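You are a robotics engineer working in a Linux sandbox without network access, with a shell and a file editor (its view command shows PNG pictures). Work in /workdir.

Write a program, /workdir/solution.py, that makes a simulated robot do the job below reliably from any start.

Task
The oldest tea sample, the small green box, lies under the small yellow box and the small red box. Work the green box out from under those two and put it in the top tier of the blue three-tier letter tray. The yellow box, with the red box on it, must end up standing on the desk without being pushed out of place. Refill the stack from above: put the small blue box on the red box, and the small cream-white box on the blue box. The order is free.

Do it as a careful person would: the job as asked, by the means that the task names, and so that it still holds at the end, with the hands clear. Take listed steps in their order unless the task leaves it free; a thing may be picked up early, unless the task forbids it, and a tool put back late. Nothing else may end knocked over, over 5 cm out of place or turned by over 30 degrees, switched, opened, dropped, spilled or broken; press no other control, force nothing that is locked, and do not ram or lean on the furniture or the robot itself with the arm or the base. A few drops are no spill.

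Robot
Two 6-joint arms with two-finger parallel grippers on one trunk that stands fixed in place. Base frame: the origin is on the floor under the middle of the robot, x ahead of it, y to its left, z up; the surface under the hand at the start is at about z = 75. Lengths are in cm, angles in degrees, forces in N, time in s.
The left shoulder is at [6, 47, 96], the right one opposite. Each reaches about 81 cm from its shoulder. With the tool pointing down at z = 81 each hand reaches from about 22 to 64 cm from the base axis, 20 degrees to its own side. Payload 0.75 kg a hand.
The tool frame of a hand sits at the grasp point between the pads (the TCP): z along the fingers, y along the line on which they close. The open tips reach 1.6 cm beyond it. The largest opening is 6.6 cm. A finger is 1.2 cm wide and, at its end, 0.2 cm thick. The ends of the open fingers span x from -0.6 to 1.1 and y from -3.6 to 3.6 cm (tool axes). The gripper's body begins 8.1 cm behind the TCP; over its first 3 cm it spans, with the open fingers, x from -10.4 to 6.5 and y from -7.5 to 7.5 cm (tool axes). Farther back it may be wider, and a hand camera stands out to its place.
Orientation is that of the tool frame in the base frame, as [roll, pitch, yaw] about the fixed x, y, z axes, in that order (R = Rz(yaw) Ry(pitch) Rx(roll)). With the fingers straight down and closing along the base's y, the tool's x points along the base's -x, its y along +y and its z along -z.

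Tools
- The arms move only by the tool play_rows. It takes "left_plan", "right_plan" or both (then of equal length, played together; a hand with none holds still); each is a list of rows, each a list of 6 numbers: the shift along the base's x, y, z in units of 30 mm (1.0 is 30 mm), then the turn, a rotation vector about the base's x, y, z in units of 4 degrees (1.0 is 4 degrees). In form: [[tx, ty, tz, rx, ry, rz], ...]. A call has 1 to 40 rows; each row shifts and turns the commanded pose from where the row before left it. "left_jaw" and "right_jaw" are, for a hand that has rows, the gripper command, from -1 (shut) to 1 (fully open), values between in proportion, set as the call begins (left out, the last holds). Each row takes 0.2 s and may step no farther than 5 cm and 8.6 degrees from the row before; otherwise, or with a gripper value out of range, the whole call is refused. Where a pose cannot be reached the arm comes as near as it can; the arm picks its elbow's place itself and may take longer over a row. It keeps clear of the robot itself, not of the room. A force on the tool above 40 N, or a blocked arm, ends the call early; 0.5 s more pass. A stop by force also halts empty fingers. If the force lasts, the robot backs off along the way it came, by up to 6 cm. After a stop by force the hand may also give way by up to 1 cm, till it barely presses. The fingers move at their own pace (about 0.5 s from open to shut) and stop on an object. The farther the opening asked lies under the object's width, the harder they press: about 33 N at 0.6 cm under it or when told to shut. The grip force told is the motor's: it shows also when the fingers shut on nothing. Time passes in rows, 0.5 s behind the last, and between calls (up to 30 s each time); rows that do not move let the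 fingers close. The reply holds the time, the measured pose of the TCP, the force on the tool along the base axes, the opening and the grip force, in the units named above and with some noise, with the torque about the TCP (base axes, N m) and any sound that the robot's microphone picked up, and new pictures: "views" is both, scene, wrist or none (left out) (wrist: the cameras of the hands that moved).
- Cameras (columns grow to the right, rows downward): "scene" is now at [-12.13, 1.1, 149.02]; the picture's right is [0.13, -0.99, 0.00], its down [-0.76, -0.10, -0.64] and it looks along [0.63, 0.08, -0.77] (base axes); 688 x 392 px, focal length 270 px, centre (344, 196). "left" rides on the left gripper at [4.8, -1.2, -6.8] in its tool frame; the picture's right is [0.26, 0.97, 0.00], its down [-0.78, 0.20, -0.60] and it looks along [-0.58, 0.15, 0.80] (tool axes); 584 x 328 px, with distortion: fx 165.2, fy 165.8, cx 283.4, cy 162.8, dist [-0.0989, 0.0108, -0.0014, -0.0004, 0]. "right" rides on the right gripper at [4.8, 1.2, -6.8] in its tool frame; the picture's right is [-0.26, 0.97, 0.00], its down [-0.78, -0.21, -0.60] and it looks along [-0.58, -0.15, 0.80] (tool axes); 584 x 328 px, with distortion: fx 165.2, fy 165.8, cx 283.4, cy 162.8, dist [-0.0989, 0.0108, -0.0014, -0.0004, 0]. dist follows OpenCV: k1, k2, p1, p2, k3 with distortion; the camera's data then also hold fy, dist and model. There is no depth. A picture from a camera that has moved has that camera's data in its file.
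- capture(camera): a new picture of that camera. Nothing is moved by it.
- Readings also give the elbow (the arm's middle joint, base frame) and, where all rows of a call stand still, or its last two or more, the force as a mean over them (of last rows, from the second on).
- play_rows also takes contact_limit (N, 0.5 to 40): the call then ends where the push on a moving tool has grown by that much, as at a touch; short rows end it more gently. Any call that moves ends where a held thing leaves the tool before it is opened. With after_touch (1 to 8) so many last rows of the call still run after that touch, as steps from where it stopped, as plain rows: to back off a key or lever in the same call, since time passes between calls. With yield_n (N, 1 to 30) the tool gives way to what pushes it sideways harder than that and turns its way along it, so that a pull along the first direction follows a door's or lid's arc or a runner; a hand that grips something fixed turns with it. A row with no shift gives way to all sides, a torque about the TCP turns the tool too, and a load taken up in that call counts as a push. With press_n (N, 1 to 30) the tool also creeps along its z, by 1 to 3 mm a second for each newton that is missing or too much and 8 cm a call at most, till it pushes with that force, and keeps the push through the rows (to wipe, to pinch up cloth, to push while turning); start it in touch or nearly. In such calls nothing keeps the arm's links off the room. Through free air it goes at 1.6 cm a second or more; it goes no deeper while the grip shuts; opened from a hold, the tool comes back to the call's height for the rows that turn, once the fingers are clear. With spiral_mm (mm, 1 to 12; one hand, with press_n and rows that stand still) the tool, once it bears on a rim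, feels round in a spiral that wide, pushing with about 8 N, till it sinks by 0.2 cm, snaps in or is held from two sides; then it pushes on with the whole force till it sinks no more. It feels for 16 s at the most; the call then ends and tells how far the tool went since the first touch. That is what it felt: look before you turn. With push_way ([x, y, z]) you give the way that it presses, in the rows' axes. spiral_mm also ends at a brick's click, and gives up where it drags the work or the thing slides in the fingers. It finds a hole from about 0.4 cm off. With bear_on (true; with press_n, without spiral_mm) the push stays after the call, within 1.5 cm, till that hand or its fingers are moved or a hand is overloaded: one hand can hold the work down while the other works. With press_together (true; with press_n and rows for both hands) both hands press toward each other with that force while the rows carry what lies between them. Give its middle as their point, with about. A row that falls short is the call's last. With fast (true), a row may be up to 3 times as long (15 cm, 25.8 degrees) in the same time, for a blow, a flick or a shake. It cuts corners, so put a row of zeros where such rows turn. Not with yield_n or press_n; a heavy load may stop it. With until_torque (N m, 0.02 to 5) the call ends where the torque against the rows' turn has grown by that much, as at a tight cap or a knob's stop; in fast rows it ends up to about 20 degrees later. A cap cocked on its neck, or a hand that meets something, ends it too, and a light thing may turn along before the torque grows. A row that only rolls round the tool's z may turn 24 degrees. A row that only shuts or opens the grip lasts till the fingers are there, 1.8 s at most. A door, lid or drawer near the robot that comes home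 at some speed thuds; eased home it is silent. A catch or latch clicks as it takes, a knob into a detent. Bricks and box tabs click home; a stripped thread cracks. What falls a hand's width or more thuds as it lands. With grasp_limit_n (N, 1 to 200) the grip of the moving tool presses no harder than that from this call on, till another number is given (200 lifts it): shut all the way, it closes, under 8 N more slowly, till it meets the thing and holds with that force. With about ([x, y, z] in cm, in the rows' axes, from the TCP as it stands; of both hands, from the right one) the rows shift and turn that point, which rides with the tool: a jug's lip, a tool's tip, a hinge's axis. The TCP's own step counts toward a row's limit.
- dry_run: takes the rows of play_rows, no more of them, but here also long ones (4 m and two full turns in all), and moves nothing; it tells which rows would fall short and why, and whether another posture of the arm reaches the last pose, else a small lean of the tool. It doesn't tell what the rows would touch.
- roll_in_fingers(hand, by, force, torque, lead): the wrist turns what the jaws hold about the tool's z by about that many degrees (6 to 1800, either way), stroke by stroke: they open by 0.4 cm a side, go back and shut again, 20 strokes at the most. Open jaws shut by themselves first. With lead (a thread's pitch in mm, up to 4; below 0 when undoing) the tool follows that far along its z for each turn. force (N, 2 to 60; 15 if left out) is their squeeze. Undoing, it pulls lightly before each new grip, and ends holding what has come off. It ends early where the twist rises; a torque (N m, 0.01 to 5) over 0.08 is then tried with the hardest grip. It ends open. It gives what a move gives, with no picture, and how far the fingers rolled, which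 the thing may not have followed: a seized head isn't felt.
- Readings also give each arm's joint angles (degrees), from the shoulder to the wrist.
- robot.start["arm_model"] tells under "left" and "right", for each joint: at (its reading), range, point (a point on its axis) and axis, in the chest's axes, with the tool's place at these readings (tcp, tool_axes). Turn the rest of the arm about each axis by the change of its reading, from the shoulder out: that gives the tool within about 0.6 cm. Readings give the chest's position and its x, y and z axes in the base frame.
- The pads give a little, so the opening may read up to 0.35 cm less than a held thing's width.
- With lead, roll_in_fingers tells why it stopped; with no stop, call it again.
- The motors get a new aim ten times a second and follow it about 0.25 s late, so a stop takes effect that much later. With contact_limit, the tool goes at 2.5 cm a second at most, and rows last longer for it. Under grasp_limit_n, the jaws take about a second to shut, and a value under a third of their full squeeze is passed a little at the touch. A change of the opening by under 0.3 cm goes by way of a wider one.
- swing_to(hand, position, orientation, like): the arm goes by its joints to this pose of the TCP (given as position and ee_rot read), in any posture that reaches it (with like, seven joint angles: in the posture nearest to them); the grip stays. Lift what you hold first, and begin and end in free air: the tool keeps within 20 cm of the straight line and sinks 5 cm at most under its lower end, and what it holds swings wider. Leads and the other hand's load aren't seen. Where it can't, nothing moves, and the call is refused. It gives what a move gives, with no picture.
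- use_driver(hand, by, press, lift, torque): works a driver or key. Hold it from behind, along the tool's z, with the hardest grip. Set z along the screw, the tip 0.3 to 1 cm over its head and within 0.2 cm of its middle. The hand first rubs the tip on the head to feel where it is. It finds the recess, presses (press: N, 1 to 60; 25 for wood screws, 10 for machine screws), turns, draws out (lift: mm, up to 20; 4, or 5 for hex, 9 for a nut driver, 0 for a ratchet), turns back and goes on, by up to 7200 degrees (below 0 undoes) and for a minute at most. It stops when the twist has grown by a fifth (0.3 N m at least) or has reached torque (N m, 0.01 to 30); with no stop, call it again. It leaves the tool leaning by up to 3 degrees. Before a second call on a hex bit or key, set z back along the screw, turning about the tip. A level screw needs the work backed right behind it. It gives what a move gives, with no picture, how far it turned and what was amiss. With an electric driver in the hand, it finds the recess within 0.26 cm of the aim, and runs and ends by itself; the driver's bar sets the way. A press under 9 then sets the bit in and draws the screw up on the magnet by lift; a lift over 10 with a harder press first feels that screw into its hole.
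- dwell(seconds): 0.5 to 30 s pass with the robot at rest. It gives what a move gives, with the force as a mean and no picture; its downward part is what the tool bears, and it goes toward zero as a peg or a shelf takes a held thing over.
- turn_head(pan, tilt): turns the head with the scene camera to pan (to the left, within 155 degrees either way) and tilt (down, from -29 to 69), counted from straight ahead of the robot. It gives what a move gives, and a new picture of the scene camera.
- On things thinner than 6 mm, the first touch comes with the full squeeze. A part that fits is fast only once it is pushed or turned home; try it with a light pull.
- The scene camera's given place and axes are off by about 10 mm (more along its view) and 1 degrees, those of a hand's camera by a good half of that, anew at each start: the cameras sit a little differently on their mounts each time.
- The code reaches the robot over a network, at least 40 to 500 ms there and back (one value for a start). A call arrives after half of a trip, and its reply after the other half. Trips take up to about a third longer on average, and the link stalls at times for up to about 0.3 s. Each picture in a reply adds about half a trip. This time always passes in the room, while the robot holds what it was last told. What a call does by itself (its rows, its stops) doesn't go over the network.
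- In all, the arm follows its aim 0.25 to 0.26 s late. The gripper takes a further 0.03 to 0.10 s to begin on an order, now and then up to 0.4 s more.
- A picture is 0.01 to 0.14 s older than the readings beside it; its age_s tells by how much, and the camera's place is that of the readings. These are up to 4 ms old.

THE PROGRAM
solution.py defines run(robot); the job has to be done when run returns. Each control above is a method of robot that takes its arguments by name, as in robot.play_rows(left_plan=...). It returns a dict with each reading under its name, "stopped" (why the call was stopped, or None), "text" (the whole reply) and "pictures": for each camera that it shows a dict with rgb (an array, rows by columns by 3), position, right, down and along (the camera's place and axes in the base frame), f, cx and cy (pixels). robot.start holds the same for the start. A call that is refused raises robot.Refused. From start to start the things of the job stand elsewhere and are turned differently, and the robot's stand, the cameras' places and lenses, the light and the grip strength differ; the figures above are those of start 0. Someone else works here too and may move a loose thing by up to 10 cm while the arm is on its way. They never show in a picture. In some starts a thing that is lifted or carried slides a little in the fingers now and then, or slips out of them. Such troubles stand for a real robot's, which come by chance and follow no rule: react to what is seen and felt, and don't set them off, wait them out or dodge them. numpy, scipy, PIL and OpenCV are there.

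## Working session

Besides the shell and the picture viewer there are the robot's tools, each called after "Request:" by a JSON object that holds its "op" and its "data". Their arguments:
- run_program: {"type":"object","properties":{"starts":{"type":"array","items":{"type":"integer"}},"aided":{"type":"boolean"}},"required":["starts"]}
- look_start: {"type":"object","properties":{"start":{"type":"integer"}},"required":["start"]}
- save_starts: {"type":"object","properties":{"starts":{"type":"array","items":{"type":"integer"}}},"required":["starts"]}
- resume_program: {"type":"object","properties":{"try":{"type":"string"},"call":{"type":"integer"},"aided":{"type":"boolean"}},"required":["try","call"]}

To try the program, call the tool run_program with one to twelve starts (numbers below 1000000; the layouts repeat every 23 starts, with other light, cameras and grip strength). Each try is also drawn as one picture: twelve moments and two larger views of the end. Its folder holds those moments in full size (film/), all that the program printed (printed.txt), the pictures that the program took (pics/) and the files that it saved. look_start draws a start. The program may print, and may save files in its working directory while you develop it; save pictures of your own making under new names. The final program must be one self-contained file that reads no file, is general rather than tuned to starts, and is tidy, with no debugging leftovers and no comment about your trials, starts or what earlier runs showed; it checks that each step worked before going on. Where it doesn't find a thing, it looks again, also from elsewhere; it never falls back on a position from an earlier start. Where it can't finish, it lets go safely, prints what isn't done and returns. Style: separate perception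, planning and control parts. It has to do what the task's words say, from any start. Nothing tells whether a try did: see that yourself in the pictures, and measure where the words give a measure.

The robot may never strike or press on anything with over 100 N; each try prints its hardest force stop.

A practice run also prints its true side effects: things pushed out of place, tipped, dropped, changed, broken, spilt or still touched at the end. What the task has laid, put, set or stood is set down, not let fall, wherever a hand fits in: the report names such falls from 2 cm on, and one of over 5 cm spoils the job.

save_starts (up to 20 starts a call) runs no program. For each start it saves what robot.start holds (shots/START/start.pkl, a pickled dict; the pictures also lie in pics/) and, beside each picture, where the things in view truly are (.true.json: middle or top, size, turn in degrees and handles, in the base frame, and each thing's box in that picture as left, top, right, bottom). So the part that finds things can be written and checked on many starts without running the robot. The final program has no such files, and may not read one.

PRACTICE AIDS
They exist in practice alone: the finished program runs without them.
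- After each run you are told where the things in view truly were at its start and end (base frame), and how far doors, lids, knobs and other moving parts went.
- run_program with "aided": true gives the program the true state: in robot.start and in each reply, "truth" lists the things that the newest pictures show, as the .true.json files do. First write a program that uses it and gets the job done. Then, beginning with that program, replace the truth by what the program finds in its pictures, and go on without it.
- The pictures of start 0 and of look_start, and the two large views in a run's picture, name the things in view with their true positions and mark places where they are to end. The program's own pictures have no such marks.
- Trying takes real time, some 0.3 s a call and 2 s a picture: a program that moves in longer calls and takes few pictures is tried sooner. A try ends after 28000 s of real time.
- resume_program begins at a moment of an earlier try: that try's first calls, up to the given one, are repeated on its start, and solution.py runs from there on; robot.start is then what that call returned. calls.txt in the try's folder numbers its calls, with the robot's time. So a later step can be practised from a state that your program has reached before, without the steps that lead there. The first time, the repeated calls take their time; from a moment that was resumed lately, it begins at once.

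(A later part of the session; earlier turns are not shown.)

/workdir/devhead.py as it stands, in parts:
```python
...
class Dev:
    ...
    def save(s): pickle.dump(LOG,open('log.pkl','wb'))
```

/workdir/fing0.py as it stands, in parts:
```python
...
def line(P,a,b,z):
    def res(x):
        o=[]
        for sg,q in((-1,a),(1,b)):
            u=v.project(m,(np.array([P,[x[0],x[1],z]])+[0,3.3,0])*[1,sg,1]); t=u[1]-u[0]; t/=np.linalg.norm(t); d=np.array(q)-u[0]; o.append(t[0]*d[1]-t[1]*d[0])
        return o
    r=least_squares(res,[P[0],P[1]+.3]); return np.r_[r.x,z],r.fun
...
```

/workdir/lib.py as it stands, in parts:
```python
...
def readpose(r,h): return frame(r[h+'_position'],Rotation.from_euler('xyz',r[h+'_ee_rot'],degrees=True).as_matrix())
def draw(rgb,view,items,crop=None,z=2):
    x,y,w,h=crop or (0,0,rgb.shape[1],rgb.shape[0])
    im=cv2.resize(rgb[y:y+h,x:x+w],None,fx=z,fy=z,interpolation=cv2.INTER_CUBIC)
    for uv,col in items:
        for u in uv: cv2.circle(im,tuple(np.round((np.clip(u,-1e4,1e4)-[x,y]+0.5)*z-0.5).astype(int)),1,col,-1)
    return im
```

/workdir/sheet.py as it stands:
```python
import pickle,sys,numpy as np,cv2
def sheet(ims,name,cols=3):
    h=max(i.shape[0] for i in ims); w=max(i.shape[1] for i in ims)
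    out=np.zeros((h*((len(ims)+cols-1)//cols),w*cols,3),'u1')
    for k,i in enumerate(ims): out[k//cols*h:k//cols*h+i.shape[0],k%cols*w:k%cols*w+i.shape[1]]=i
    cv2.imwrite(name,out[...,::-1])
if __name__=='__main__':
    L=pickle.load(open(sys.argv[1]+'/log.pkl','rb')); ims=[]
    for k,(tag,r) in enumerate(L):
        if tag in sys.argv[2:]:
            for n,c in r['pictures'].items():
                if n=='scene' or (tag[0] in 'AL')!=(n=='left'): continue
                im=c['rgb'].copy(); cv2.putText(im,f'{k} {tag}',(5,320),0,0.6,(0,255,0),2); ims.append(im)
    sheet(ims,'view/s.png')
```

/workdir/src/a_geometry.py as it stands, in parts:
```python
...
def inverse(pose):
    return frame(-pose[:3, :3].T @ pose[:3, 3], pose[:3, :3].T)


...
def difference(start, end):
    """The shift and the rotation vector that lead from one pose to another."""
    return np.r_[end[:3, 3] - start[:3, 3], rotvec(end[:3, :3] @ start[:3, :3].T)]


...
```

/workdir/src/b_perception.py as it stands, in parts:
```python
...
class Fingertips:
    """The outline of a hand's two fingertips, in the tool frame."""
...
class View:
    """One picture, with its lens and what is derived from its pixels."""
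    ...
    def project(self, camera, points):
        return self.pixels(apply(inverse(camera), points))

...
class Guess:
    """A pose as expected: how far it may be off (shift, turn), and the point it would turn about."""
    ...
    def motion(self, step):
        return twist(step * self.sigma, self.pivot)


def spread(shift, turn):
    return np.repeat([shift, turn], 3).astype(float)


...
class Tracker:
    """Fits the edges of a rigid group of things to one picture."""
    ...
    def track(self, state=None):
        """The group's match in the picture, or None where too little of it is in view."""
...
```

```bash
cd /workdir && cat src/b_perception.py && cat lib.py && cat fing.py
```

```text
# ======================================================================================
# Perception
# ======================================================================================

# The outline of a fingertip as the hand's camera sees it (x, y beyond half the opening, z).
TIP_OUTLINE = np.array([[[1.9, 1.6, -1.4], [0.9, 0.25, 1.55]],
                        [[0.8, 0.0, 1.6], [-0.3, 0.0, 1.6]],
                        [[-0.45, 0.0, 1.5], [-1.6, 0.3, -1.6]]])


def sample(image, pixels):
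    """The image's values at the pixels (an array of at least two dimensions plus u, v)."""
    flat = pixels.reshape(len(pixels), -1, 2).astype(np.float32)
    values = cv2.remap(image, flat[..., 0], flat[..., 1], cv2.INTER_LINEAR)
    return values.reshape(pixels.shape[:-1] + image.shape[2:])


def colour_maps(image):
    """For each colour of the job, how well each pixel fits it (0 to 1)."""
    hue, sat, value = cv2.split(cv2.cvtColor(image / 255, cv2.COLOR_RGB2HSV))

    def band(low, high, soft):
        return ramp(np.abs(wrap(hue - (low + high) / 2)) - (high - low) / 2, soft, -soft)

    wooden = (hue > 30) & (hue < 50) & (sat > 0.35) & (sat < 0.7) & (value > 0.3)
    wood = np.median(sat[wooden]) if wooden.any() else 0.55
    lit = ramp(value, 0.06, 0.12)
    maps = {"red": band(-22, 16, 4) * ramp(sat, 0.14, 0.28) * lit,
            "green": band(60, 165, 5) * ramp(sat, 0.15, 0.28) * lit,
            "yellow": band(35, 60, 3) * ramp(sat, wood + 0.08, wood + 0.2) * lit,
            "blue": band(188, 220, 3) * ramp(sat, 0.2, 0.35) * lit,
            "tray": band(220, 250, 3) * ramp(sat, 0.22, 0.38) * lit,
            "white": ramp(sat, 0.8 * wood, 0.55 * wood) * ramp(value, 0.25, 0.42),
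            "dark": ramp(value * (1 + 2 * sat * band(15, 65, 5)), 0.6, 0.42)
            * ramp(value * sat, 0.16, 0.1)}
    return {name: fit.astype(np.float32) for name, fit in maps.items()}


class Fingertips:
    """The outline of a hand's two fingertips, in the tool frame."""
    colour = "dark"

    def __init__(self, opening, pose=np.eye(4)):
        self.opening, self.pose = opening, pose

    def at(self, pose):
        return Fingertips(self.opening, pose)

    def hides(self, eye, points):
        return np.zeros(len(points), bool)

    def edges(self, eye):
        found = []
        for side, (start, end) in itertools.product((-1, 1), TIP_OUTLINE):
            start, end, middle = ((point + (0, self.opening / 2, 0)) * (1, side, 1)
                                  for point in (start, end, np.array([0.3, 0.5, 0.0])))
            along = (end - start) / np.linalg.norm(end - start)
            outward = np.cross(along, start - eye)
            outward *= np.sign(outward @ (start - middle)) / np.linalg.norm(outward)
            found += [(point, along, outward) for point in np.linspace(start, end, 12)[1:-1]]
        return tuple(np.array(found).transpose(1, 0, 2))


class View:
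    """One picture, with its lens and what is derived from its pixels."""

    def __init__(self, picture):
        self.image = cv2.GaussianBlur(picture["rgb"].astype(np.float32), (0, 0), 0.6)
        self.size = np.array(self.image.shape[1::-1])
        self.focal = np.array([picture["f"], picture.get("fy", picture["f"])])
        self.centre = np.array([picture["cx"], picture["cy"]])
        self.dist = np.array(picture.get("dist", np.zeros(5)), float)
        axes = np.array([picture["right"], picture["down"], picture["along"]]).T
        self.stated = frame(picture["position"], Rotation.from_matrix(axes).as_matrix())
        self.colours = colour_maps(self.image)
        self.gradient = [cv2.Sobel(self.image, cv2.CV_32F, *order) / 8 for order in ((1, 0), (0, 1))]
        self.free_depth = np.full(self.image.shape[:2], 1e3, np.float32)

    def pixels(self, local):
        """Projects points given in the camera's own frame."""
        depth = np.maximum(local[..., 2], 0.05)
        x, y = (np.clip(local[..., axis] / depth, -4, 4) for axis in (0, 1))
        k1, k2, p1, p2, k3 = self.dist
        r2 = x * x + y * y
        gain = 1 + r2 * (k1 + r2 * (k2 + r2 * k3))
        bent = np.stack([x * gain + 2 * p1 * x * y + p2 * (r2 + 2 * x * x),
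                         y * gain + 2 * p2 * x * y + p1 * (r2 + 2 * y * y)], -1)
        return bent * self.focal + self.centre

    def project(self, camera, points):
        return self.pixels(apply(inverse(camera), points))

    def mask_fingers(self, mount, opening):
        """Notes where, and from what depth on, the hand's own fingers block the view."""
        for side, index in itertools.product((-1, 1), reversed(range(len(FINGER) - 1))):
            corners = np.array([(x, side * (opening / 2 + y), z) for z, *span in FINGER[index:index + 2]
                                for x in span[:2] for y in span[2:]])
            local = apply(inverse(mount), corners)
            hull = cv2.convexHull(np.round(self.pixels(local)).astype(np.int32))
            cv2.fillConvexPoly(self.free_depth, hull, float(local[:, 2].mean()))
        self.free_depth = cv2.erode(self.free_depth, np.ones((7, 7)))

    def shows(self, camera, points, blockers):
        """Which of the points lie in the picture with nothing known in front of them."""
        local = apply(inverse(camera), points)
        pixels = self.pixels(local)
        shown = (local[:, 2] > 1) & (pixels > 3).all(1) & (pixels < self.size - 4).all(1)
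        shown &= sample(self.free_depth, pixels[:, None])[:, 0] > local[:, 2]
        for thing in blockers:
            shown &= ~thing.hides(camera[:3, 3], points)
        return shown


@dataclass
class Guess:
    """A pose as expected: how far it may be off (shift, turn), and the point it would turn about."""
    pose: np.ndarray
    sigma: np.ndarray
    pivot: np.ndarray

    def motion(self, step):
        return twist(step * self.sigma, self.pivot)


def spread(shift, turn):
    return np.repeat([shift, turn], 3).astype(float)


def planar(shift, turn):
    return np.array([shift, shift, 0, 0, 0, turn], float)


@dataclass
class Match:
    """Edges of a group of things, paired with edges in a picture."""
    points: np.ndarray      # on the things, as they were expected to lie
    pixels: np.ndarray
    normals: np.ndarray
    weights: np.ndarray
    group: Guess
    state: np.ndarray       # errors of the camera and of the group, in units of their sigmas
    support: float = 0.0    # share of the outline in view that the picture bears out
    seen: float = 0.0       # length of outline borne out, in sample points


class Tracker:
    """Fits the edges of a rigid group of things to one picture."""

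    def __init__(self, view, camera, things, group, blockers=()):
        self.view, self.camera, self.things, self.group = view, camera, things, group
        self.blockers = list(blockers)
        self.random = np.random.default_rng(0)

    def edges(self, state, in_view=True):
        """The camera relative to the unmoved group, and the edge points that it would see."""
        camera = self.camera.motion(state[:6]) @ self.camera.pose
        back = inverse(self.group.motion(state[6:]))
        camera, blockers = back @ camera, [b.at(back @ b.pose) for b in self.blockers]
        found = [thing.edges(camera[:3, 3]) for thing in self.things]
        colours = np.concatenate([[t.colour] * len(f[0]) for t, f in zip(self.things, found)])
        points, along, outward = (np.concatenate(column) for column in zip(*found))
        if in_view:
            keep = self.view.shows(camera, points, self.things + blockers)
        else:
            keep = ~np.any([t.hides(camera[:3, 3], points) for t in self.things + blockers], axis=0)
            keep &= apply(inverse(camera), points)[:, 2] > 1
        return camera, points[keep], along[keep], outward[keep], colours[keep]

    def project_many(self, states, points):
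        eye, group = states[:, :6] * self.camera.sigma, states[:, 6:] * self.group.sigma
        moved = (points - self.group.pivot) @ rot(group[:, 3:]).transpose(0, 2, 1)
        moved += (self.group.pivot + group[:, :3] - eye[:, :3] - self.camera.pivot)[:, None]
        return self.view.pixels(apply(inverse(self.camera.pose),
                                      moved @ rot(eye[:, 3:]) + self.camera.pivot))

    def search(self, widths=(1.3, 1.0, 0.7, 0.5, 0.35, 0.25), count=700):
        """Cross-entropy search for the state whose outline best encloses the things' colours."""
        mean, cover, best = np.zeros(12), np.eye(12) * 1.5, 0.0
        for width in widths:
            camera, points, _, outward, colours = self.edges(mean, in_view=False)
            outline = np.flatnonzero(outward.any(1))
            if len(outline) < 6:
                return mean, 0.0
            outline = outline[::1 + len(outline) // 70]
            points, outward, colours = points[outline], outward[outline], colours[outline]
            depths = apply(inverse(camera), points)[:, 2]
            reach = max(1.3, width * self.view.focal[0] / np.median(depths))
            offsets = outward * (reach * depths / self.view.focal[0])[:, None]
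            known = (self.view.free_depth > depths.min()).astype(np.float32)
            states = self.random.multivariate_normal(mean, cover, count, method="cholesky")
            scores = -0.004 * (states ** 2).sum(1)
            for colour in sorted(set(colours)):
                own = colours == colour
                blurred = cv2.GaussianBlur(self.view.colours[colour], (0, 0), reach / 2)
                inner, outer = (sample(np.dstack([blurred, known]),
                                       self.project_many(states, points[own] + sign * offsets[own]))
                                for sign in (-1, 1))
                contrast = (inner[..., 0] - outer[..., 0]) * inner[..., 1] * outer[..., 1]
                scores += contrast.sum(1) / len(points)
            elite = np.argsort(-scores)[:count // 16]
            mean, best = states[elite].mean(0), scores[elite[0]]
            cover = 1.3 * np.cov(states[elite].T) + 0.08 * cover
        return mean, best

    def pair(self, state, reach):
        """Pairs each edge point with the likeliest edge across it in the picture."""
        camera, points, along, outward, colours = self.edges(state)
        if len(points) < 8:
            return None
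        view = self.view
        pixels = view.project(camera, points)
        tangents = view.project(camera, points + 0.02 * along) - pixels
        lengths = np.linalg.norm(tangents, axis=1)
        tangents /= lengths[:, None] + 1e-9
        normals = tangents[:, ::-1] * (1, -1)
        flip = ((view.project(camera, points + 0.02 * outward) - pixels) * normals).sum(1) < 0
        normals[flip] *= -1
        offsets = np.arange(-8, 8.01, 0.25)
        line = pixels[:, None] + offsets[:, None] * normals[:, None]
        across = sum(sample(view.gradient[axis], line + side * tangents[:, None]) * normals[:, None, [axis]]
                     for axis in (0, 1) for side in (-1, 0, 1))
        strength = np.linalg.norm(across, axis=-1) / 3
        peaks = (strength >= np.roll(strength, 1, 1)) & (strength >= np.roll(strength, -1, 1))
        outline = outward.any(1)
        inner, outer = np.zeros((2,) + strength.shape)
        for colour in set(colours):
            own = colours == colour
            inner[own], outer[own] = (sample(view.colours[colour], line[own] + side * normals[own, None])
                                      for side in (-2, 2))
        fits = np.where(outline[:, None], (0.15 + 0.85 * inner) * (1 - 0.6 * outer), 0.4)
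        merit = peaks * fits * strength / (strength + 12)
        chosen = np.arange(len(points)), (merit * np.exp(-0.5 * (offsets / reach) ** 2)).argmax(1)
        density = np.minimum(1, lengths / 0.02 / 3)
        match = Match(points, line[chosen], normals, merit[chosen] * density, self.group, state)
        good = (np.abs(offsets[chosen[1]]) <= 1.25) & (strength[chosen] > 5) & (inner[chosen] > 0.3)
        match.seen = (good * density)[outline].sum()
        match.support = match.seen / max(density[outline].sum(), 1)
        return match

    def track(self, state=None):
        """The group's match in the picture, or None where too little of it is in view."""
        if state is None:
            state, _ = self.search()
        for reach in (4.0, 3.0, 2.2, 1.6, 1.3, 1.2):
            match = self.pair(state, reach)
            if match is None:
                return None
            state = adjust(self.view, self.camera, [match], state, reach / 2.5)[0]
        return self.pair(state, 1.2)


def adjust(view, camera, matches, state, tolerance=0.6):
    """Robust least squares for the camera's error and that of each matched group.

    Returns these errors, in units of their sigmas, and their covariance."""
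    def misses(match, state):
        relative = inverse(match.group.motion(state[6:])) @ camera.motion(state[:6]) @ camera.pose
        return ((view.project(relative, match.points) - match.pixels) * match.normals).sum(1)

    state = state.copy()
    for _ in range(4):
        normal, slope = np.eye(len(state)), state.copy()
        for index, match in enumerate(matches):
            own = np.r_[0:6, 6 + 6 * index:12 + 6 * index]
            miss = misses(match, state[own])
            jacobian = np.array([misses(match, state[own] + 1e-4 * step) - miss
                                 for step in np.eye(12)]).T / 1e-4
            weights = 2 * match.weights / (1 + (miss / (1.5 * tolerance)) ** 2)
            normal[np.ix_(own, own)] += jacobian.T @ (jacobian * weights[:, None])
            slope[own] += jacobian.T @ (weights * miss)
        state -= np.linalg.solve(normal, slope)
    return state, np.linalg.inv(normal)
import glob,pickle,json
for _f in sorted(glob.glob('/workdir/src/[a-y]_*.py')): exec(compile(open(_f).read(),_f,'exec'))
np.set_printoptions(precision=2,suppress=True,linewidth=200)
from sheet import sheet
def readpose(r,h): return frame(r[h+'_position'],Rotation.from_euler('xyz',r[h+'_ee_rot'],degrees=True).as_matrix())
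def draw(rgb,view,items,crop=None,z=2):
    x,y,w,h=crop or (0,0,rgb.shape[1],rgb.shape[0])
    im=cv2.resize(rgb[y:y+h,x:x+w],None,fx=z,fy=z,interpolation=cv2.INTER_CUBIC)
    for uv,col in items:
        for u in uv: cv2.circle(im,tuple(np.round((np.clip(u,-1e4,1e4)-[x,y]+0.5)*z-0.5).astype(int)),1,col,-1)
    return im
from lib import *
import lib
from scipy.optimize import least_squares
data=[]
for i in range(23):
    s=pickle.load(open(f'shots/{i}/start.pkl','rb'))
    for h in HANDS:
        v=View(s['pictures'][h]); data.append((i,h,v,inverse(readpose(s,h))@v.stated,s['pictures'][h]['rgb']))
nom={h:np.mean([d[3] for d in data if d[1]==h],0) for h in HANDS}; print(nom)
T=lib.TIP_OUTLINE
for it in range(4):
    M=[]
    for i,h,v,m,rgb in data:
        cam=Guess(m,spread(0.4,0.45),m[:3,3]); t=Tracker(v,cam,[Fingertips(6.6)],Guess(np.eye(4),np.zeros(6),np.zeros(3)))
        M.append((t,t.track()))
    print(it,np.array([m.support for t,m in M]).mean(),np.array([m.support for t,m in M]).min())
    good=[(t,m) for t,m in M if m.support>0.5 and len(m.points)==60]
    def pts(Tn): return np.concatenate([np.linspace((a+(0,3.3,0))*(1,s,1),(b+(0,3.3,0))*(1,s,1),12)[1:-1] for s in(-1,1) for a,b in Tn])
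    def res(x):
        Tn=x[:18].reshape(3,2,3); P=pts(Tn); o=[(x[:18]-T.ravel())*0.3]
        for k,(t,m) in enumerate(good):
            e=x[18+6*k:24+6*k]; c=t.camera.motion(e)@t.camera.pose
            r=((t.view.project(c,P)-m.pixels)*m.normals).sum(1); o+= [np.sqrt(2*m.weights)*r/(1+r*r)**.25,e]
        return np.concatenate(o)
    x0=np.r_[T.ravel(),np.concatenate([m.state[:6] for t,m in good])]
    sp=np.zeros((18+66*len(good),len(x0)),bool); sp[:,:18]=1
    for k in range(len(good)): sp[18+66*k:84+66*k,18+6*k:24+6*k]=1
    s=least_squares(res,x0,jac_sparsity=sp,max_nfev=25); T[:]=s.x[:18].reshape(3,2,3)
    E=s.x[18:].reshape(-1,6)*spread(.4,.45); print(len(good),E.mean(0),E.std(0),s.fun[18:].reshape(-1,66)[:,:60].std())
print(repr(T.round(2)))
print(np.array([m.support for t,m in M]))
sheet([draw(d[4],d[2],[(t.view.project(t.camera.motion(m.state[:6])@t.camera.pose,m.points),(0,255,0))],(150,95,270,130),2) for d,(t,m) in list(zip(data,M))[:12]],'view/s.png',3)
```

```bash
cd /workdir && cat geo0.py devhead.py sheet.py && cat vis0.py | head -150
```

```text
import numpy as np
from scipy.spatial.transform import Rotation as Ro
def rot(v): return Ro.from_rotvec(v,degrees=True).as_matrix()
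def tool(az,tilt): return rot([0,0,az])@rot([0,180-tilt,0])
SH={'left':np.array([6,47,96.]),'right':np.array([6,-47,96.])}
L1,L2,L3=30.585,30.0,20.0
def ik(h,p,R):
    w=p-L3*R[:,2]-SH[h]; d=np.linalg.norm(w); az=np.degrees(np.arctan2(w[1],w[0]))
    dd=min(d,L1+L2-1e-3); down=np.degrees(np.arccos(w[2]/d))
    fore=down+np.degrees(np.arccos((dd*dd+L2*L2-L1*L1)/(2*dd*L2)))
    F=rot([0,0,az])@rot([0,fore,0]); a,q,b=Ro.from_matrix(F.T@R).as_euler('ZYZ',degrees=True)
    return d,az,a,q,b,F
def slab(lo,hi,step=0.9):
    g=[np.linspace(a,b,int(np.ceil((b-a)/step))+1) for a,b in zip(lo,hi)]
    P=np.stack(np.meshgrid(*g,indexing='ij'),-1).reshape(-1,3)
    return P[((P==lo)|(P==hi)).sum(1)>=2]
SEC=np.array([[1.6,-.4,.9,0,.25],[0,-.9,1.3,.1,.9],[-2,-1.6,2,.3,1.8],[-4,-2.5,3,.45,2.4],[-5.2,-2.6,3.1,.55,2.55],[-5.6,-1.7,2.1,.55,2.55],[-7.5,-1.7,2.1,.55,2.55]])[::-1]
def hand(w=3.3):
    parts={}
    z=np.arange(1.6,-7.5,-0.5); s=[np.interp(z,SEC[:,0],SEC[:,i]) for i in range(1,5)]
    f=np.vstack([np.c_[x,w+y,z] for x in(s[0],(s[0]+s[1])/2,s[1]) for y in(s[2],s[3])])
    parts['finger']=np.vstack([f,f*[1,-1,1]])
    parts['rail']=slab([-1.7,-7.5,-9.9],[2.2,7.5,-7.5])
    parts['cam']=slab([-.8,-2.2,-.8],[.8,2.2,.8])@rot([0,-36,0]).T+[5.1,0,-8]
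    parts['d405']=slab([-2.1,-2.2,-1.3],[2.1,2.2,1.3])@rot([0,25,0]).T+[-8.3,0,-11.3]
    parts['motor']=slab([-3.5,-2.5,-13],[2.2,2.5,-9.9])
    a=np.arange(0,6.28,0.4); parts['wrist']=np.vstack([np.c_[3.0*np.cos(a),3.0*np.sin(a),0*a+z] for z in np.arange(-13.3,-21,-1.)])
    return parts
def sdf(X,c,R,h):
    q=np.abs((X-c)@R)-h
    return np.linalg.norm(np.maximum(q,0),axis=-1)+np.minimum(q.max(-1),0)
PLAT=(np.array([-2.5,0,79.8]),np.eye(3),np.array([20,70,3.5]))
def clear(p,R,obs,w=3.3):
    return {k:min(sdf(P@R.T+p,*o).min() for o in obs).round(2) for k,P in hand(w).items()}
import numpy as np, pickle
from scipy.spatial.transform import Rotation as Ro
np.set_printoptions(precision=2,suppress=True,linewidth=200)
LOG=[]
def pose(r,h): return np.array(r[h+'_position']), Ro.from_euler('xyz',r[h+'_ee_rot'],degrees=True).as_matrix()
def rows(p0,R0,p1,R1,v=3.0,w=6.0):
    rv=Ro.from_matrix(R1@R0.T).as_rotvec(degrees=True); d=p1-p0
    n=int(max(1,np.ceil(np.linalg.norm(d)/v),np.ceil(np.linalg.norm(rv)/w)))
    return [list(d/n/3)+list(rv/n/4)]*n
def tool(az,tilt,roll=0):
    R0=np.diag([-1.,1,-1])
    return Ro.from_euler('z',az,degrees=True).as_matrix()@Ro.from_euler('y',-tilt,degrees=True).as_matrix()@R0@Ro.from_euler('z',roll,degrees=True).as_matrix()
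class Dev:
    def __init__(s,robot):
        s.robot=robot; s.r=robot.start; s.cmd={h:pose(s.r,h) for h in ('left','right')}; LOG.append(('start',s.r))
    def go(s,h,p,R,jaw=None,views='none',tag='',still=2,quiet=False,v=3.0,**extra):
        p=np.array(p,float)
        kw={h+'_plan':rows(*s.cmd[h],p,R,v)+[[0]*6]*still,'views':views,**extra}
        if jaw is not None: kw[h+'_jaw']=jaw
        r=s.robot.play_rows(**kw); s.cmd[h]=(p,R)
        q,Q=pose(r,h)
        if not quiet: print(tag,h,'t',r['time_s'],'err',q-p,Ro.from_matrix(Q@R.T).as_rotvec(degrees=True),'w',r[h+'_width'],'F',r[h+'_wrist_force'],r['stopped'],r[h+'_joint angles'])
        LOG.append((tag,r)); s.r=r; return r
    def save(s): pickle.dump(LOG,open('log.pkl','wb'))
import pickle,sys,numpy as np,cv2
def sheet(ims,name,cols=3):
    h=max(i.shape[0] for i in ims); w=max(i.shape[1] for i in ims)
    out=np.zeros((h*((len(ims)+cols-1)//cols),w*cols,3),'u1')
    for k,i in enumerate(ims): out[k//cols*h:k//cols*h+i.shape[0],k%cols*w:k%cols*w+i.shape[1]]=i
    cv2.imwrite(name,out[...,::-1])
if __name__=='__main__':
    L=pickle.load(open(sys.argv[1]+'/log.pkl','rb')); ims=[]
    for k,(tag,r) in enumerate(L):
        if tag in sys.argv[2:]:
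            for n,c in r['pictures'].items():
                if n=='scene' or (tag[0] in 'AL')!=(n=='left'): continue
                im=c['rgb'].copy(); cv2.putText(im,f'{k} {tag}',(5,320),0,0.6,(0,255,0),2); ims.append(im)
    sheet(ims,'view/s.png')
import numpy as np, cv2, pickle, json
from scipy.spatial.transform import Rotation as Ro
np.set_printoptions(precision=2,suppress=True,linewidth=200)
def rot(v): return Ro.from_rotvec(v,degrees=True).as_matrix()
def rv(R): return Ro.from_matrix(R).as_rotvec(degrees=True)
class View:
    def __init__(s,c):
        s.rgb=c['rgb']; s.p=np.array(c['position'],float); s.R=Ro.from_matrix(np.array([c['right'],c['down'],c['along']]).T).as_matrix()
        s.f=np.array([c['f'],c.get('fy',c['f'])]); s.c=np.array([c['cx'],c['cy']]); s.dist=np.array(c.get('dist',np.zeros(5)))
        s.img=cv2.GaussianBlur(s.rgb.astype('f4'),(0,0),0.6)
    def px(s,Y):
        z=np.maximum(Y[...,2],0.3); x=Y[...,0]/z; y=Y[...,1]/z
        k1,k2,p1,p2,k3=s.dist; r2=x*x+y*y; g=1+k1*r2+k2*r2*r2
        return np.stack([x*g+2*p1*x*y+p2*(r2+2*x*x),y*g+p1*(r2+2*y*y)+2*p2*x*y],-1)*s.f+s.c
    def proj(s,X,p=None,R=None): return s.px((X-(s.p if p is None else p))@(s.R if R is None else R))
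def sample(img,uv):
    sh=uv.shape[:-1]; u=uv.reshape(sh[0],-1,2).astype('f4')
    return cv2.remap(img,u[...,0],u[...,1],cv2.INTER_LINEAR,borderMode=cv2.BORDER_REPLICATE).reshape(sh+img.shape[2:])
HALF=np.array([3.0,3.75,2.25])
def edges(c,R,cam,n=10):
    e=R.T@(cam-c); P=[];T=[];K=[]
    for a in range(3):
        b,d=(a+1)%3,(a+2)%3
        for sb in(-1,1):
            for sd in(-1,1):
                vb=sb*e[b]>HALF[b]; vd=sd*e[d]>HALF[d]
                if not(vb or vd): continue
                for t in np.linspace(-.85,.85,n):
                    q=np.zeros(3); q[a]=t*HALF[a]; q[b]=sb*HALF[b]; q[d]=sd*HALF[d]
                    P.append(q); T.append(np.eye(3)[a]); K.append(vb and vd)
    return np.array(P)@R.T+c,np.array(T)@R.T,np.array(K)
def hidden(X,cam,boxes):
    out=np.zeros(len(X),bool)
    for c,R in boxes:
        o=R.T@(cam-c); d=(X-cam)@R; h=HALF-0.08
        with np.errstate(all='ignore'):
            t1=(-h-o)/d; t2=(h-o)/d
        lo=np.minimum(t1,t2).max(1); hi=np.maximum(t1,t2).min(1)
        out|=(lo<hi)&(lo<1)&(lo>0)
    return out
def fitcam(v,boxes,dark=None):
    p,R=v.p.copy(),v.R.copy(); H,W=v.rgb.shape[:2]
    def pts(p,R):
        E=[edges(c,Q,p) for c,Q in boxes]; X=np.vstack([e[0] for e in E]); T=np.vstack([e[1] for e in E])
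        uv=v.proj(X,p,R); ok=~hidden(X,p,boxes)&((X-p)@R[:,2]>1)&(uv>3).all(1)&(uv<[W-4,H-4]).all(1)
        if dark is not None: ok&=sample(dark,uv[:,None])[:,0]<0.5
        X,T,uv=X[ok],T[ok],uv[ok]; t=v.proj(X+0.05*T,p,R)-uv; t/=np.linalg.norm(t,axis=1)[:,None]
        return X,uv,t,np.c_[t[:,1],-t[:,0]]
    gx=cv2.Sobel(v.img,cv2.CV_32F,1,0)/8; gy=cv2.Sobel(v.img,cv2.CV_32F,0,1)/8
    X,uv,t,n=pts(p,R)
    if len(X)<20: return None
    best=(-1,)
    for a in np.arange(-6,6.1,1.5):
        Ra=R@rot([0,0,a]); g=np.arange(-7,7.01,0.4); A=np.array([[i,j,0] for i in g for j in g])
        Y=np.einsum('nj,kjl->knl',(X-p)@Ra,rot(A)); U=v.px(Y)
        G=np.linalg.norm(sample(gx,U)*n[:,:1]+sample(gy,U)*n[:,1:],axis=-1); sc=(G/(G+15)).mean(1)
        k=sc.argmax()
        if sc[k]>best[0]: best=(sc[k],Ra@rot(A[k]))
    R=best[1]
    for sig in (3,2.5,2,1.5,1.2,1,1,0.8,0.8,0.8):
        X,uv,t,n=pts(p,R); S=np.arange(-7,7.01,0.25)
        U=uv[:,None]+S[None,:,None]*n[:,None]
        D=sum(sample(gx,U+k*t[:,None])*n[:,None,:1]+sample(gy,U+k*t[:,None])*n[:,None,1:] for k in(-1,0,1))/3
        G=np.linalg.norm(D,axis=-1); w=G*np.exp(-S**2/2/(1.5*sig)**2)
        pk=(G>=np.roll(G,1,1))&(G>=np.roll(G,-1,1)); k=(w*pk).argmax(1); d=S[k]; g=G[np.arange(len(k)),k]
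        J=np.zeros((len(X),6))
        for i in range(6):
            e=np.zeros(6); e[i]=0.01
            J[:,i]=((v.proj(X,p+e[:3],rot(e[3:])@R)-uv)*n).sum(1)/0.01
        x=np.zeros(6); x0=np.r_[p-v.p,rv(R@v.R.T)]; Pr=np.diag(1/np.array([1.5,1.5,1.5,5,5,5.])**2)
        for _ in range(4):
            r=d-J@x; wt=g/(g+10)/(1+(r/(0.5*sig))**2)**2/0.5**2
            Hh=J.T@(J*wt[:,None])+Pr; x=np.linalg.solve(Hh,J.T@(wt*d)-Pr@x0)
        p=p+x[:3]; R=rot(x[3:])@R
    return p,R,np.sqrt(np.diag(np.linalg.inv(Hh))),(np.abs(r)<0.7).mean(),uv,np.abs(r)<0.7
def trueboxes(things):
    return [(np.array(t['centre'])+[0,0,0.05 if abs((t['centre'][2]-77.2)%4.5)<.01 or abs((t['centre'][2]-77.2)%4.5-4.5)<.01 else 0],rot([0,0,t['yaw']])) for t in things if t['name'].startswith('tea')]
def darkmask(rgb):
    m=((rgb.max(2)<95)&(np.ptp(rgb,axis=2)<18)).astype('u1'); m=cv2.morphologyEx(m,cv2.MORPH_OPEN,np.ones((5,5)))
    return cv2.dilate(m,np.ones((7,7))).astype('f4')
if __name__=='__main__':
    from sheet import sheet
    import sys
    L=pickle.load(open(sys.argv[1]+'/log.pkl','rb')); tr=L[0][1]['truth']; B=trueboxes(tr); ims=[]
    for k,(tag,r) in enumerate(L):
        for nme,c in r['pictures'].items():
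            v=View(c); o=fitcam(v,B,darkmask(v.rgb))
            if o is None: continue
            p,R,sd,inl,uv,ok=o
            if nme!='scene':
                tp=np.array(r[nme+'_position']); D=R@v.R.T; dt=p+D@(tp-v.p)-tp; TR=Ro.from_euler('xyz',r[nme+'_ee_rot'],degrees=True).as_matrix()
                print(k,tag,nme,'dtcp',dt,'drot',rv(D),'intool',TR.T@rv(D),'sd',sd,'inl',round(inl,2),len(uv))
            else: print(k,tag,nme,p-v.p,rv(R@v.R.T),sd,round(inl,2))
```

View /workdir/start0/pics/000_scene.png

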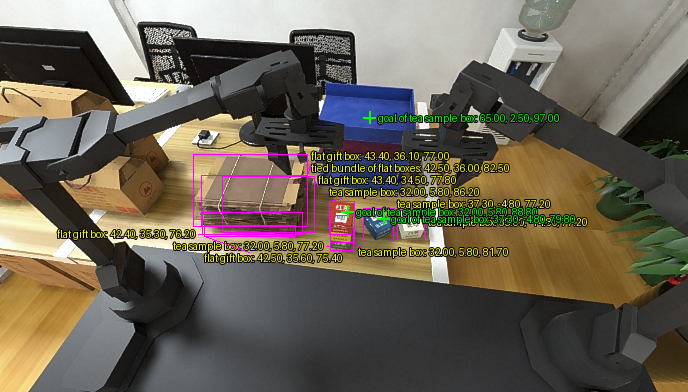

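View /workdir/start0/pics/000_right.png

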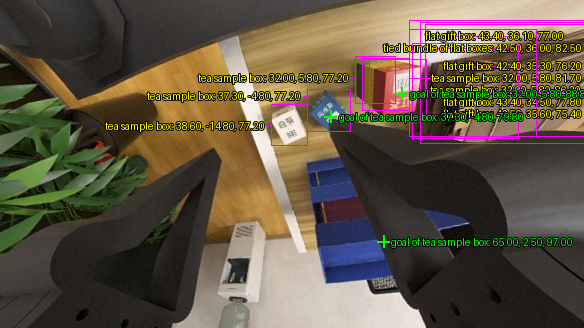

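```bash
cd /workdir && cat feas.py && ls runs/* | head -60 && cat shots/0/*.true.json | head -c 3000; ls shots/0 shots/0/*
```

```text
from geo0 import *
I=np.eye(3); HALF=np.array([3.75,3,2.25])
HP=np.vstack(list(hand(3.3).values()))
BOX=slab(-HALF,HALF,1.0)
def walls(ty): return [(np.array([53.2,ty,99.1]),I,np.array([.2,15,2.5])),(np.array([76.8,ty,99.1]),I,np.array([.2,15,2.5])),(np.array([65,ty-14.8,99.1]),I,np.array([12,.2,2.5]))]
h='right'
for tilt,off in((46,(-2.5,1.75)),(42,(-2.5,1.75))):
 for pitch in(0,4,8):
  for ty in(2.5,):
    res=[]
    for az in np.arange(0,90,5):
        R=tool(az,tilt-pitch); Z=rot([0,0,az])@rot([0,pitch,0]); lowest=(BOX@Z.T)[:,2].min()
        for x in np.arange(57,68,1.):
            for y in np.arange(ty-11,ty,1.):
                c=np.array([x,y,97-lowest]); p=c+Z@[off[0],0,off[1]]
                d=ik(h,p+[0,0,.5],R)[0]; d2=ik(h,p+[0,0,6.5],tool(az,tilt))[0]
                if d>60.3: continue
                X=np.vstack([HP[::2]@R.T+p,BOX@Z.T+c])
                res.append((min(sdf(X,*o).min() for o in walls(ty)),d,d2,az,x,y))
    res=np.array(res)
    print(tilt,pitch,*[res[res[:,1]<lim][res[res[:,1]<lim][:,0].argmax()].round(1) for lim in(59,58)])
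from scipy.spatial import cKDTree as T
for sy in(5.8,0.8):
 for tB,xB,s,lift,tA in((46,29.5,2,1.5,12),(46,29.5,2,1.0,10),(42,29.5,2.5,1.5,12),(46,29.5,2.5,1.5,8),(44,29.3,2.5,1.2,10)):
    RA=tool(0,-tA); pA=np.array([32.6+s,sy,81.9+lift])-1.6*RA[:,2]; A=np.vstack(list(hand(3.0).values()))@RA.T+pA
    pair=(np.array([32+s,sy,84+lift]),I,np.array([3.75,3,4.5]))
    print(sy,tB,xB,s,lift,tA,'A reach',np.round(ik('left',pA,RA)[:5],1))
    for dy,az,w in((0,0,3.3),(2,0,3),(4,3,3),(6,7,3),(8,12,3)):
        RB=tool(az,tB); pB=np.array([xB,sy+dy,79.0]); Bp=np.vstack(list(hand(w).values()))@RB.T+pB
        if sy>3: print('    ',dy,np.round(ik('right',pB,RB)[:5],1),'plat',sdf(Bp,*PLAT).min().round(1),'pair',{k:float(v) for k,v in clear(pB,RB,[pair],w).items() if v<2.5},'A',T(A).query(Bp)[0].min().round(1))
runs/003_start0:
calls.txt
film
film.png
log.pkl
pics
printed.txt
solution.py

runs/004_start3:
calls.txt
film
film.png
log.pkl
pics
printed.txt
solution.py

runs/005_start4:
calls.txt
film
film.png
log.pkl
pics
printed.txt
solution.py

runs/006_start4:
calls.txt
dry.pkl
film
film.png
pics
printed.txt
solution.py
shots/0/start.pkl

shots/0:
pics
start.pkl

shots/0/pics:
000_left.json
000_left.png
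000_left.true.json
000_right.json
000_right.png
000_right.true.json
000_scene.json
000_scene.png
000_scene.true.jsoncat: 'shots/0/*.true.json': No such file or directory
```

```bash
cd /workdir && python3 -c "
import json
d=json.load(open('shots/0/pics/000_scene.true.json'))
print(type(d))
for t in (d if isinstance(d,list) else d.get('things')): print(t)
"
cat > meanf.py <<'E'
from lib import *
ims=[]
for h in HANDS:
    for i in (0,7):
        s=pickle.load(open(f'shots/{i}/start.pkl','rb'))
        rgb=s['pictures'][h]['rgb']
        g=(255*(rgb/255.)**0.55).astype('u1')
        im=cv2.resize(g[95:275,110:470],None,fx=2.5,fy=2.5,interpolation=cv2.INTER_CUBIC)
        for u in range(120,470,20): cv2.putText(im,str(u),(int((u-110+.5)*2.5)-10,10),0,0.3,(0,255,0)); cv2.line(im,(int((u-110+.5)*2.5),12),(int((u-110+.5)*2.5),20),(0,255,0))
        for v in range(100,275,20): cv2.putText(im,str(v),(0,int((v-95+.5)*2.5)+3),0,0.3,(0,255,0))
        ims.append(im)
sheet(ims,'view/s.png',2)
E
python3 meanf.py
```

```text
<class 'dict'>
{'name': 'tea sample box', 'centre': [32.0, 5.8, 77.2], 'size': [6.0, 7.5, 4.5], 'yaw': -90.0, 'tilt': 0, 'foot_top_z': [75.0, 79.5], 'box': [330, 227, 353, 250]}
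{'name': 'out-tray stack upper tier', 'top': [65.0, 2.5, 97.0], 'size': [28.0, 22.0], 'yaw': -90.0}
{'name': 'tea sample box', 'centre': [37.3, -4.8, 77.2], 'size': [6.0, 7.5, 4.5], 'yaw': 126.0, 'tilt': 0, 'foot_top_z': [75.0, 79.5], 'box': [363, 208, 393, 241]}
{'name': 'tea sample box', 'centre': [32.0, 5.8, 86.2], 'size': [6.0, 7.5, 4.5], 'yaw': -90.0, 'tilt': 0, 'foot_top_z': [84.0, 88.5], 'box': [329, 201, 354, 234]}
{'name': 'tea sample box', 'centre': [38.6, -14.8, 77.2], 'size': [6.0, 7.5, 4.5], 'yaw': 103.0, 'tilt': 0, 'foot_top_z': [75.0, 79.5], 'box': [397, 210, 424, 239]}
{'name': 'tea sample box', 'centre': [32.0, 5.8, 81.7], 'size': [6.0, 7.5, 4.5], 'yaw': -90.0, 'tilt': 0, 'foot_top_z': [79.5, 84.0], 'box': [330, 215, 354, 242]}
{'name': 'tied bundle of flat boxes', 'centre': [42.5, 36.0, 82.5], 'size': [30.0, 23.0, 8.7], 'yaw': -86.0, 'tilt': 0, 'foot_top_z': [78.2, 86.9], 'box': [193, 154, 307, 226]}
{'name': 'flat gift box', 'centre': [43.4, 34.5, 77.8], 'size': [30.0, 23.0, 0.8], 'yaw': -94.0, 'tilt': 0, 'foot_top_z': [77.4, 78.2], 'box': [222, 176, 314, 232]}
{'name': 'flat gift box', 'centre': [42.4, 35.3, 76.2], 'size': [30.0, 23.0, 0.8], 'yaw': -90.0, 'tilt': 0, 'foot_top_z': [75.8, 76.6], 'box': [202, 212, 302, 234]}
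{'name': 'flat gift box', 'centre': [43.4, 36.1, 77.0], 'size': [30.0, 23.0, 0.8], 'yaw': -87.0, 'tilt': 0, 'foot_top_z': [76.6, 77.4], 'box': [201, 175, 307, 226]}
{'name': 'flat gift box', 'centre': [42.5, 35.6, 75.4], 'size': [30.0, 23.0, 0.8], 'yaw': -90.0, 'tilt': 0, 'foot_top_z': [75.0, 75.8], 'box': [204, 225, 295, 236]}
```

View /workdir/view/s.png

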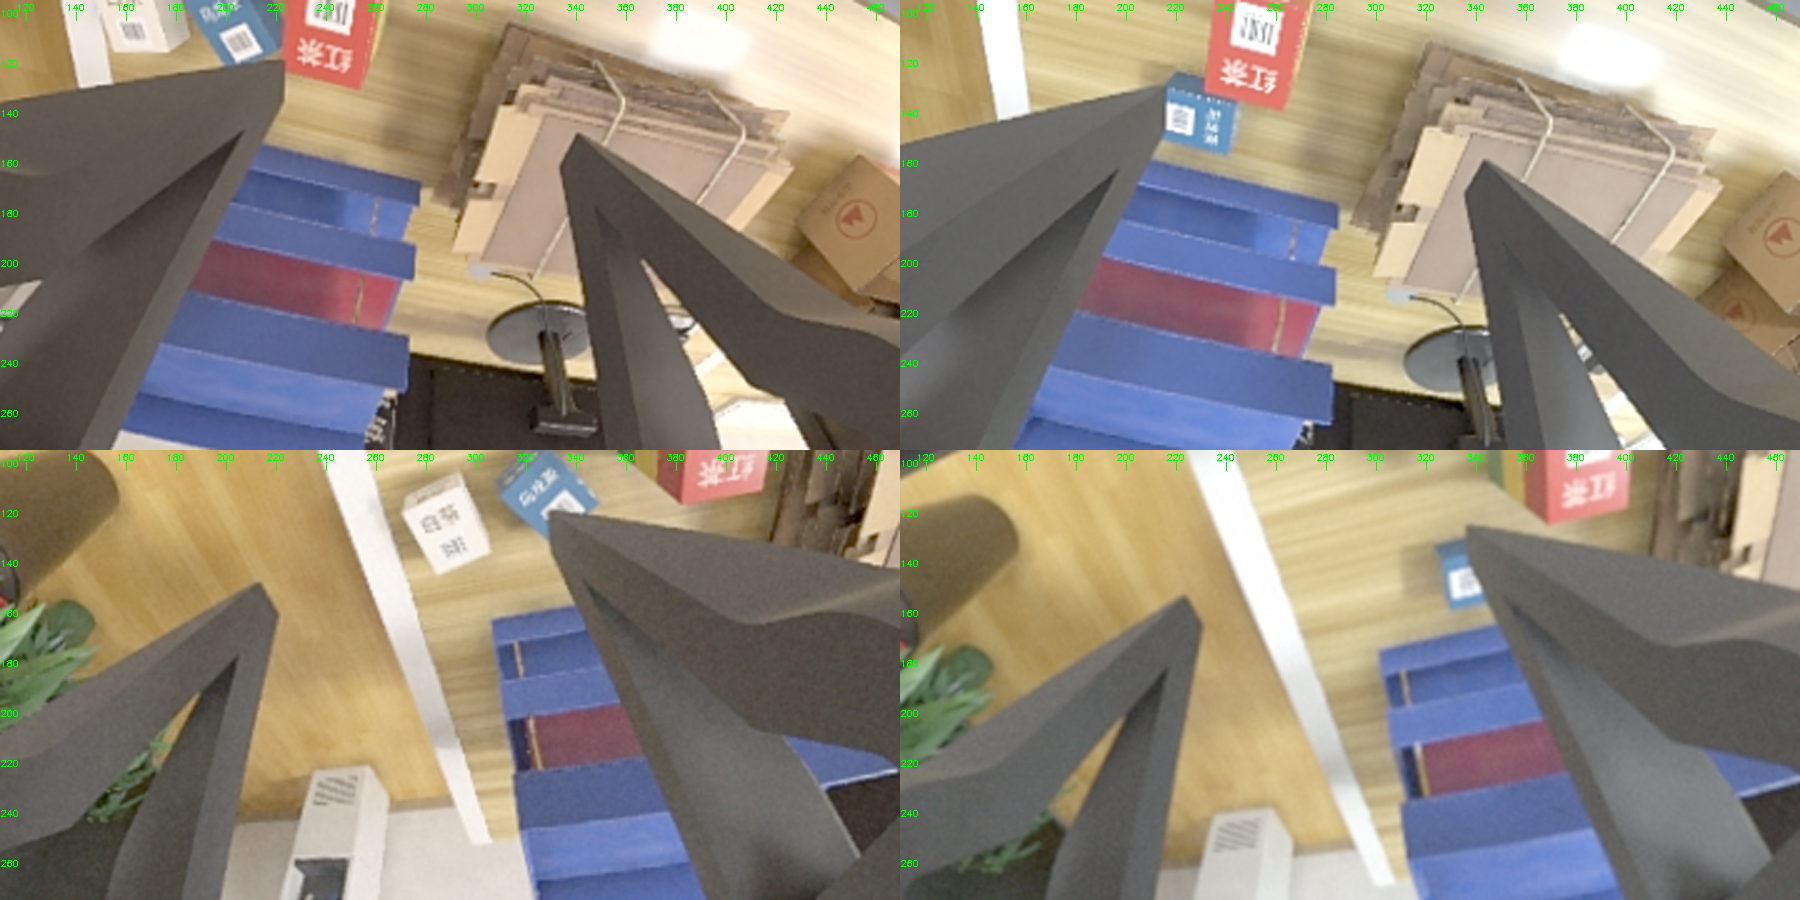

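```bash
cd /workdir && cat > fing1.py <<'E'
from lib import *
import lib
from scipy.optimize import least_squares
data=[]
for i in range(23):
    s=pickle.load(open(f'shots/{i}/start.pkl','rb'))
    for h in HANDS:
        v=View(s['pictures'][h]); data.append((i,h,v,inverse(readpose(s,h))@v.stated,s['pictures'][h]['rgb']))
for h in HANDS:
    ms=[d[3] for d in data if d[1]==h]; D=np.array([difference(ms[0],m) for m in ms]); print(h,ms[0][:3,3]+D.mean(0)[:3],D.std(0))
picks={'left':{-1:dict(A=(223,118.8),B=(223,134),o=[(166,126.8),(110,135)],i=[(182,206),(142,274)]),1:dict(A=(340.5,148),B=(333.8,162),o=[(389.8,183.5)],i=[(351.8,274)])},
'right':{-1:dict(A=(214.2,148.4),B=(221.4,160.4),o=[(110,208)],i=[(198.6,274)]),1:dict(A=(329.8,120),B=(330.2,135.2),o=[(469,142)],i=[(395.8,274)])}}
def corners(x): return np.array([[x[0],x[1],-1.5],[x[2],x[3],1.6],[x[4],x[5],1.6],[x[6],x[7],-1.5]])
def res(x):
    K=corners(x); o=[x[8:]]
    for k,(i,h,v,m,rgb) in enumerate(data[:2]):
        c=Guess(m,spread(.4,.6),m[:3,3]); cam=c.motion(x[8+6*k:14+6*k])@m
        for s in(-1,1):
            P=(K+(0,3.3,0))*(1,s,1); p=picks[h][s]
            o+=[v.project(cam,P[1])-p['A'],v.project(cam,P[2])-p['B']]
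            for key,(a,b) in (('o',(P[1],P[0])),('i',(P[2],P[3]))):
                L=v.project(cam,a+np.linspace(0,2.5,60)[:,None]*(b-a))
                for q in p[key]:
                    j=np.linalg.norm(L[:-1]-q,axis=1).argmin(); t=L[j+1]-L[j]; t/=np.linalg.norm(t); d=q-L[j]; o.append([t[0]*d[1]-t[1]*d[0]])
    return np.concatenate(o)
s=least_squares(res,np.r_[1.9,1.6,.7,.2,-.3,.1,-1.6,.3,np.zeros(12)])
print(corners(s.x),s.x[8:],s.fun[12:])
np.save('K.npy',corners(s.x))
E
python3 fing1.py
```

```text
left [ 4.75 -1.26 -6.77] [0.03 0.03 0.02 0.04 0.06 0.06]
right [ 4.75  1.26 -6.78] [0.05 0.05 0.01 0.07 0.05 0.07]
[[ 1.39  1.63 -1.5 ]
 [ 0.78  0.12  1.6 ]
 [-0.14  0.09  1.6 ]
 [-1.48  0.56 -1.5 ]] [ 0.29  0.63  0.32  1.63 -0.37 -1.13 -0.29  1.5  -0.05  0.04  0.44 -0.03] [-0.25  0.5  -0.6   0.57 -0.48 -0.47 -1.31  2.17  0.19  1.69 -0.47 -0.26  1.83 -0.97  0.22 -0.46  0.55 -0.51  0.67 -1.28 -0.82 -0.06 -0.19 -0.09 -0.67  1.34]
```

```bash
cd /workdir && cat > fing.py <<'E'
from lib import *
import lib
from scipy.optimize import least_squares
data=[]
for i in range(23):
    s=pickle.load(open(f'shots/{i}/start.pkl','rb'))
    for h in HANDS:
        v=View(s['pictures'][h]); data.append((i,h,v,inverse(readpose(s,h))@v.stated,s['pictures'][h]['rgb']))
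K=np.load('K.npy'); T=lib.TIP_OUTLINE
def corners(x): return np.array([[x[0],x[1],-1.5],[x[2],x[3],1.6],[x[4],x[5],1.6],[x[6],x[7],-1.5]])
def seg(K): return np.array([K[0:2],K[1:3],K[2:4]])
for it in range(5):
    T[:]=seg(K); M=[]
    for i,h,v,m,rgb in data:
        cam=Guess(m,spread(0.35,0.7),m[:3,3]); t=Tracker(v,cam,[Fingertips(6.6)],Guess(np.eye(4),np.zeros(6),np.zeros(3)))
        M.append((t,t.track()))
    print(it,np.array([m.support for t,m in M]).mean(),np.array([m.support for t,m in M]).min())
    good=[(t,m) for t,m in M if m.support>0.5 and len(m.points)==60]
    def pts(Tn): return np.concatenate([np.linspace((a+(0,3.3,0))*(1,s,1),(b+(0,3.3,0))*(1,s,1),12)[1:-1] for s in(-1,1) for a,b in Tn])
    k0=K[:,:2].ravel()
    def res(x):
        P=pts(seg(corners(x))); o=[(x[:8]-k0)*3]
        for k,(t,m) in enumerate(good):
            e=x[8+6*k:14+6*k]; c=t.camera.motion(e)@t.camera.pose
            r=((t.view.project(c,P)-m.pixels)*m.normals).sum(1); o+= [np.sqrt(2*m.weights)*r/(1+r*r)**.25,e]
        return np.concatenate(o)
    x0=np.r_[k0,np.concatenate([m.state[:6] for t,m in good])]
    sp=np.zeros((8+66*len(good),len(x0)),bool); sp[:,:8]=1
    for k in range(len(good)): sp[8+66*k:74+66*k,8+6*k:14+6*k]=1
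    s=least_squares(res,x0,jac_sparsity=sp,max_nfev=40); K=corners(s.x)
    E=s.x[8:].reshape(-1,6)*spread(.35,.7); R=s.fun[8:].reshape(-1,66)[:,:60]; print(len(good),E.mean(0),E.std(0),R.std(),K.ravel())
print(R.mean(0).reshape(6,10))
np.save('K2.npy',K)
print(np.array([m.support for t,m in M]))
sheet([draw(d[4],d[2],[(t.view.project(t.camera.motion(m.state[:6])@t.camera.pose,m.points),(0,255,0))],(150,95,270,130),2) for d,(t,m) in list(zip(data,M))[:12]],'view/s.png',3)
E
time python3 fing.py
```

```text
0 0.8931159420289853 0.5333333333333333
46 [-0.01  0.11  0.05 -0.17  0.02 -0.03] [0.46 0.32 0.5  0.27 0.23 0.36] 0.3100095571682169 [ 1.5   1.37 -1.5   0.88  0.01  1.6  -0.13 -0.01  1.6  -1.14  0.24 -1.5 ]
1 0.9590579710144927 0.5
45 [-0.    0.11  0.06 -0.16  0.03 -0.01] [0.46 0.32 0.5  0.28 0.24 0.34] 0.2501264917982452 [ 1.54  1.3  -1.5   0.9  -0.    1.6  -0.12 -0.02  1.6  -1.11  0.22 -1.5 ]
2 0.9590579710144927 0.5166666666666667
46 [-0.    0.11  0.07 -0.16  0.04 -0.02] [0.46 0.32 0.5  0.29 0.24 0.33] 0.24660056842480085 [ 1.55  1.29 -1.5   0.91 -0.    1.6  -0.11 -0.01  1.6  -1.09  0.22 -1.5 ]
3 0.9590579710144927 0.48333333333333334
45 [ 0.    0.11  0.07 -0.16  0.04 -0.02] [0.46 0.32 0.5  0.28 0.23 0.34] 0.2463253847796126 [ 1.55  1.28 -1.5   0.9  -0.    1.6  -0.12 -0.02  1.6  -1.09  0.21 -1.5 ]
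4 0.9583333333333334 0.5
45 [ 0.    0.11  0.07 -0.16  0.04 -0.02] [0.46 0.32 0.5  0.29 0.23 0.34] 0.24583984237450732 [ 1.54  1.29 -1.5   0.9  -0.    1.6  -0.12 -0.02  1.6  -1.1   0.21 -1.5 ]
[[ 0.07 -0.04 -0.06 -0.03 -0.02 -0.06 -0.08 -0.07  0.03  0.08]
 [ 0.04  0.01  0.   -0.01 -0.03  0.    0.01  0.01  0.04  0.14]
 [ 0.02 -0.06 -0.02 -0.02 -0.05 -0.07 -0.05 -0.06  0.   -0.03]
 [ 0.09  0.   -0.    0.01 -0.   -0.02 -0.1  -0.13  0.07  0.2 ]
 [-0.05 -0.07 -0.08 -0.07 -0.05  0.03 -0.   -0.    0.01  0.  ]
 [-0.    0.01 -0.    0.02 -0.01  0.01  0.02  0.02  0.08  0.06]]
[0.97 1.   1.   0.87 0.98 0.93 1.   0.98 0.97 1.   1.   1.   0.98 0.98 1.   0.97 1.   0.98 1.   0.98 1.   1.   0.98 1.   0.98 1.   1.   0.98 0.98 0.82 0.98 0.98 0.97 0.57 1.   0.98 0.98 1.   1.
 0.88 1.   1.   0.5  0.97 0.92 1.  ]
real	0m24.189s
user	0m23.844s
sys	0m0.557s
```

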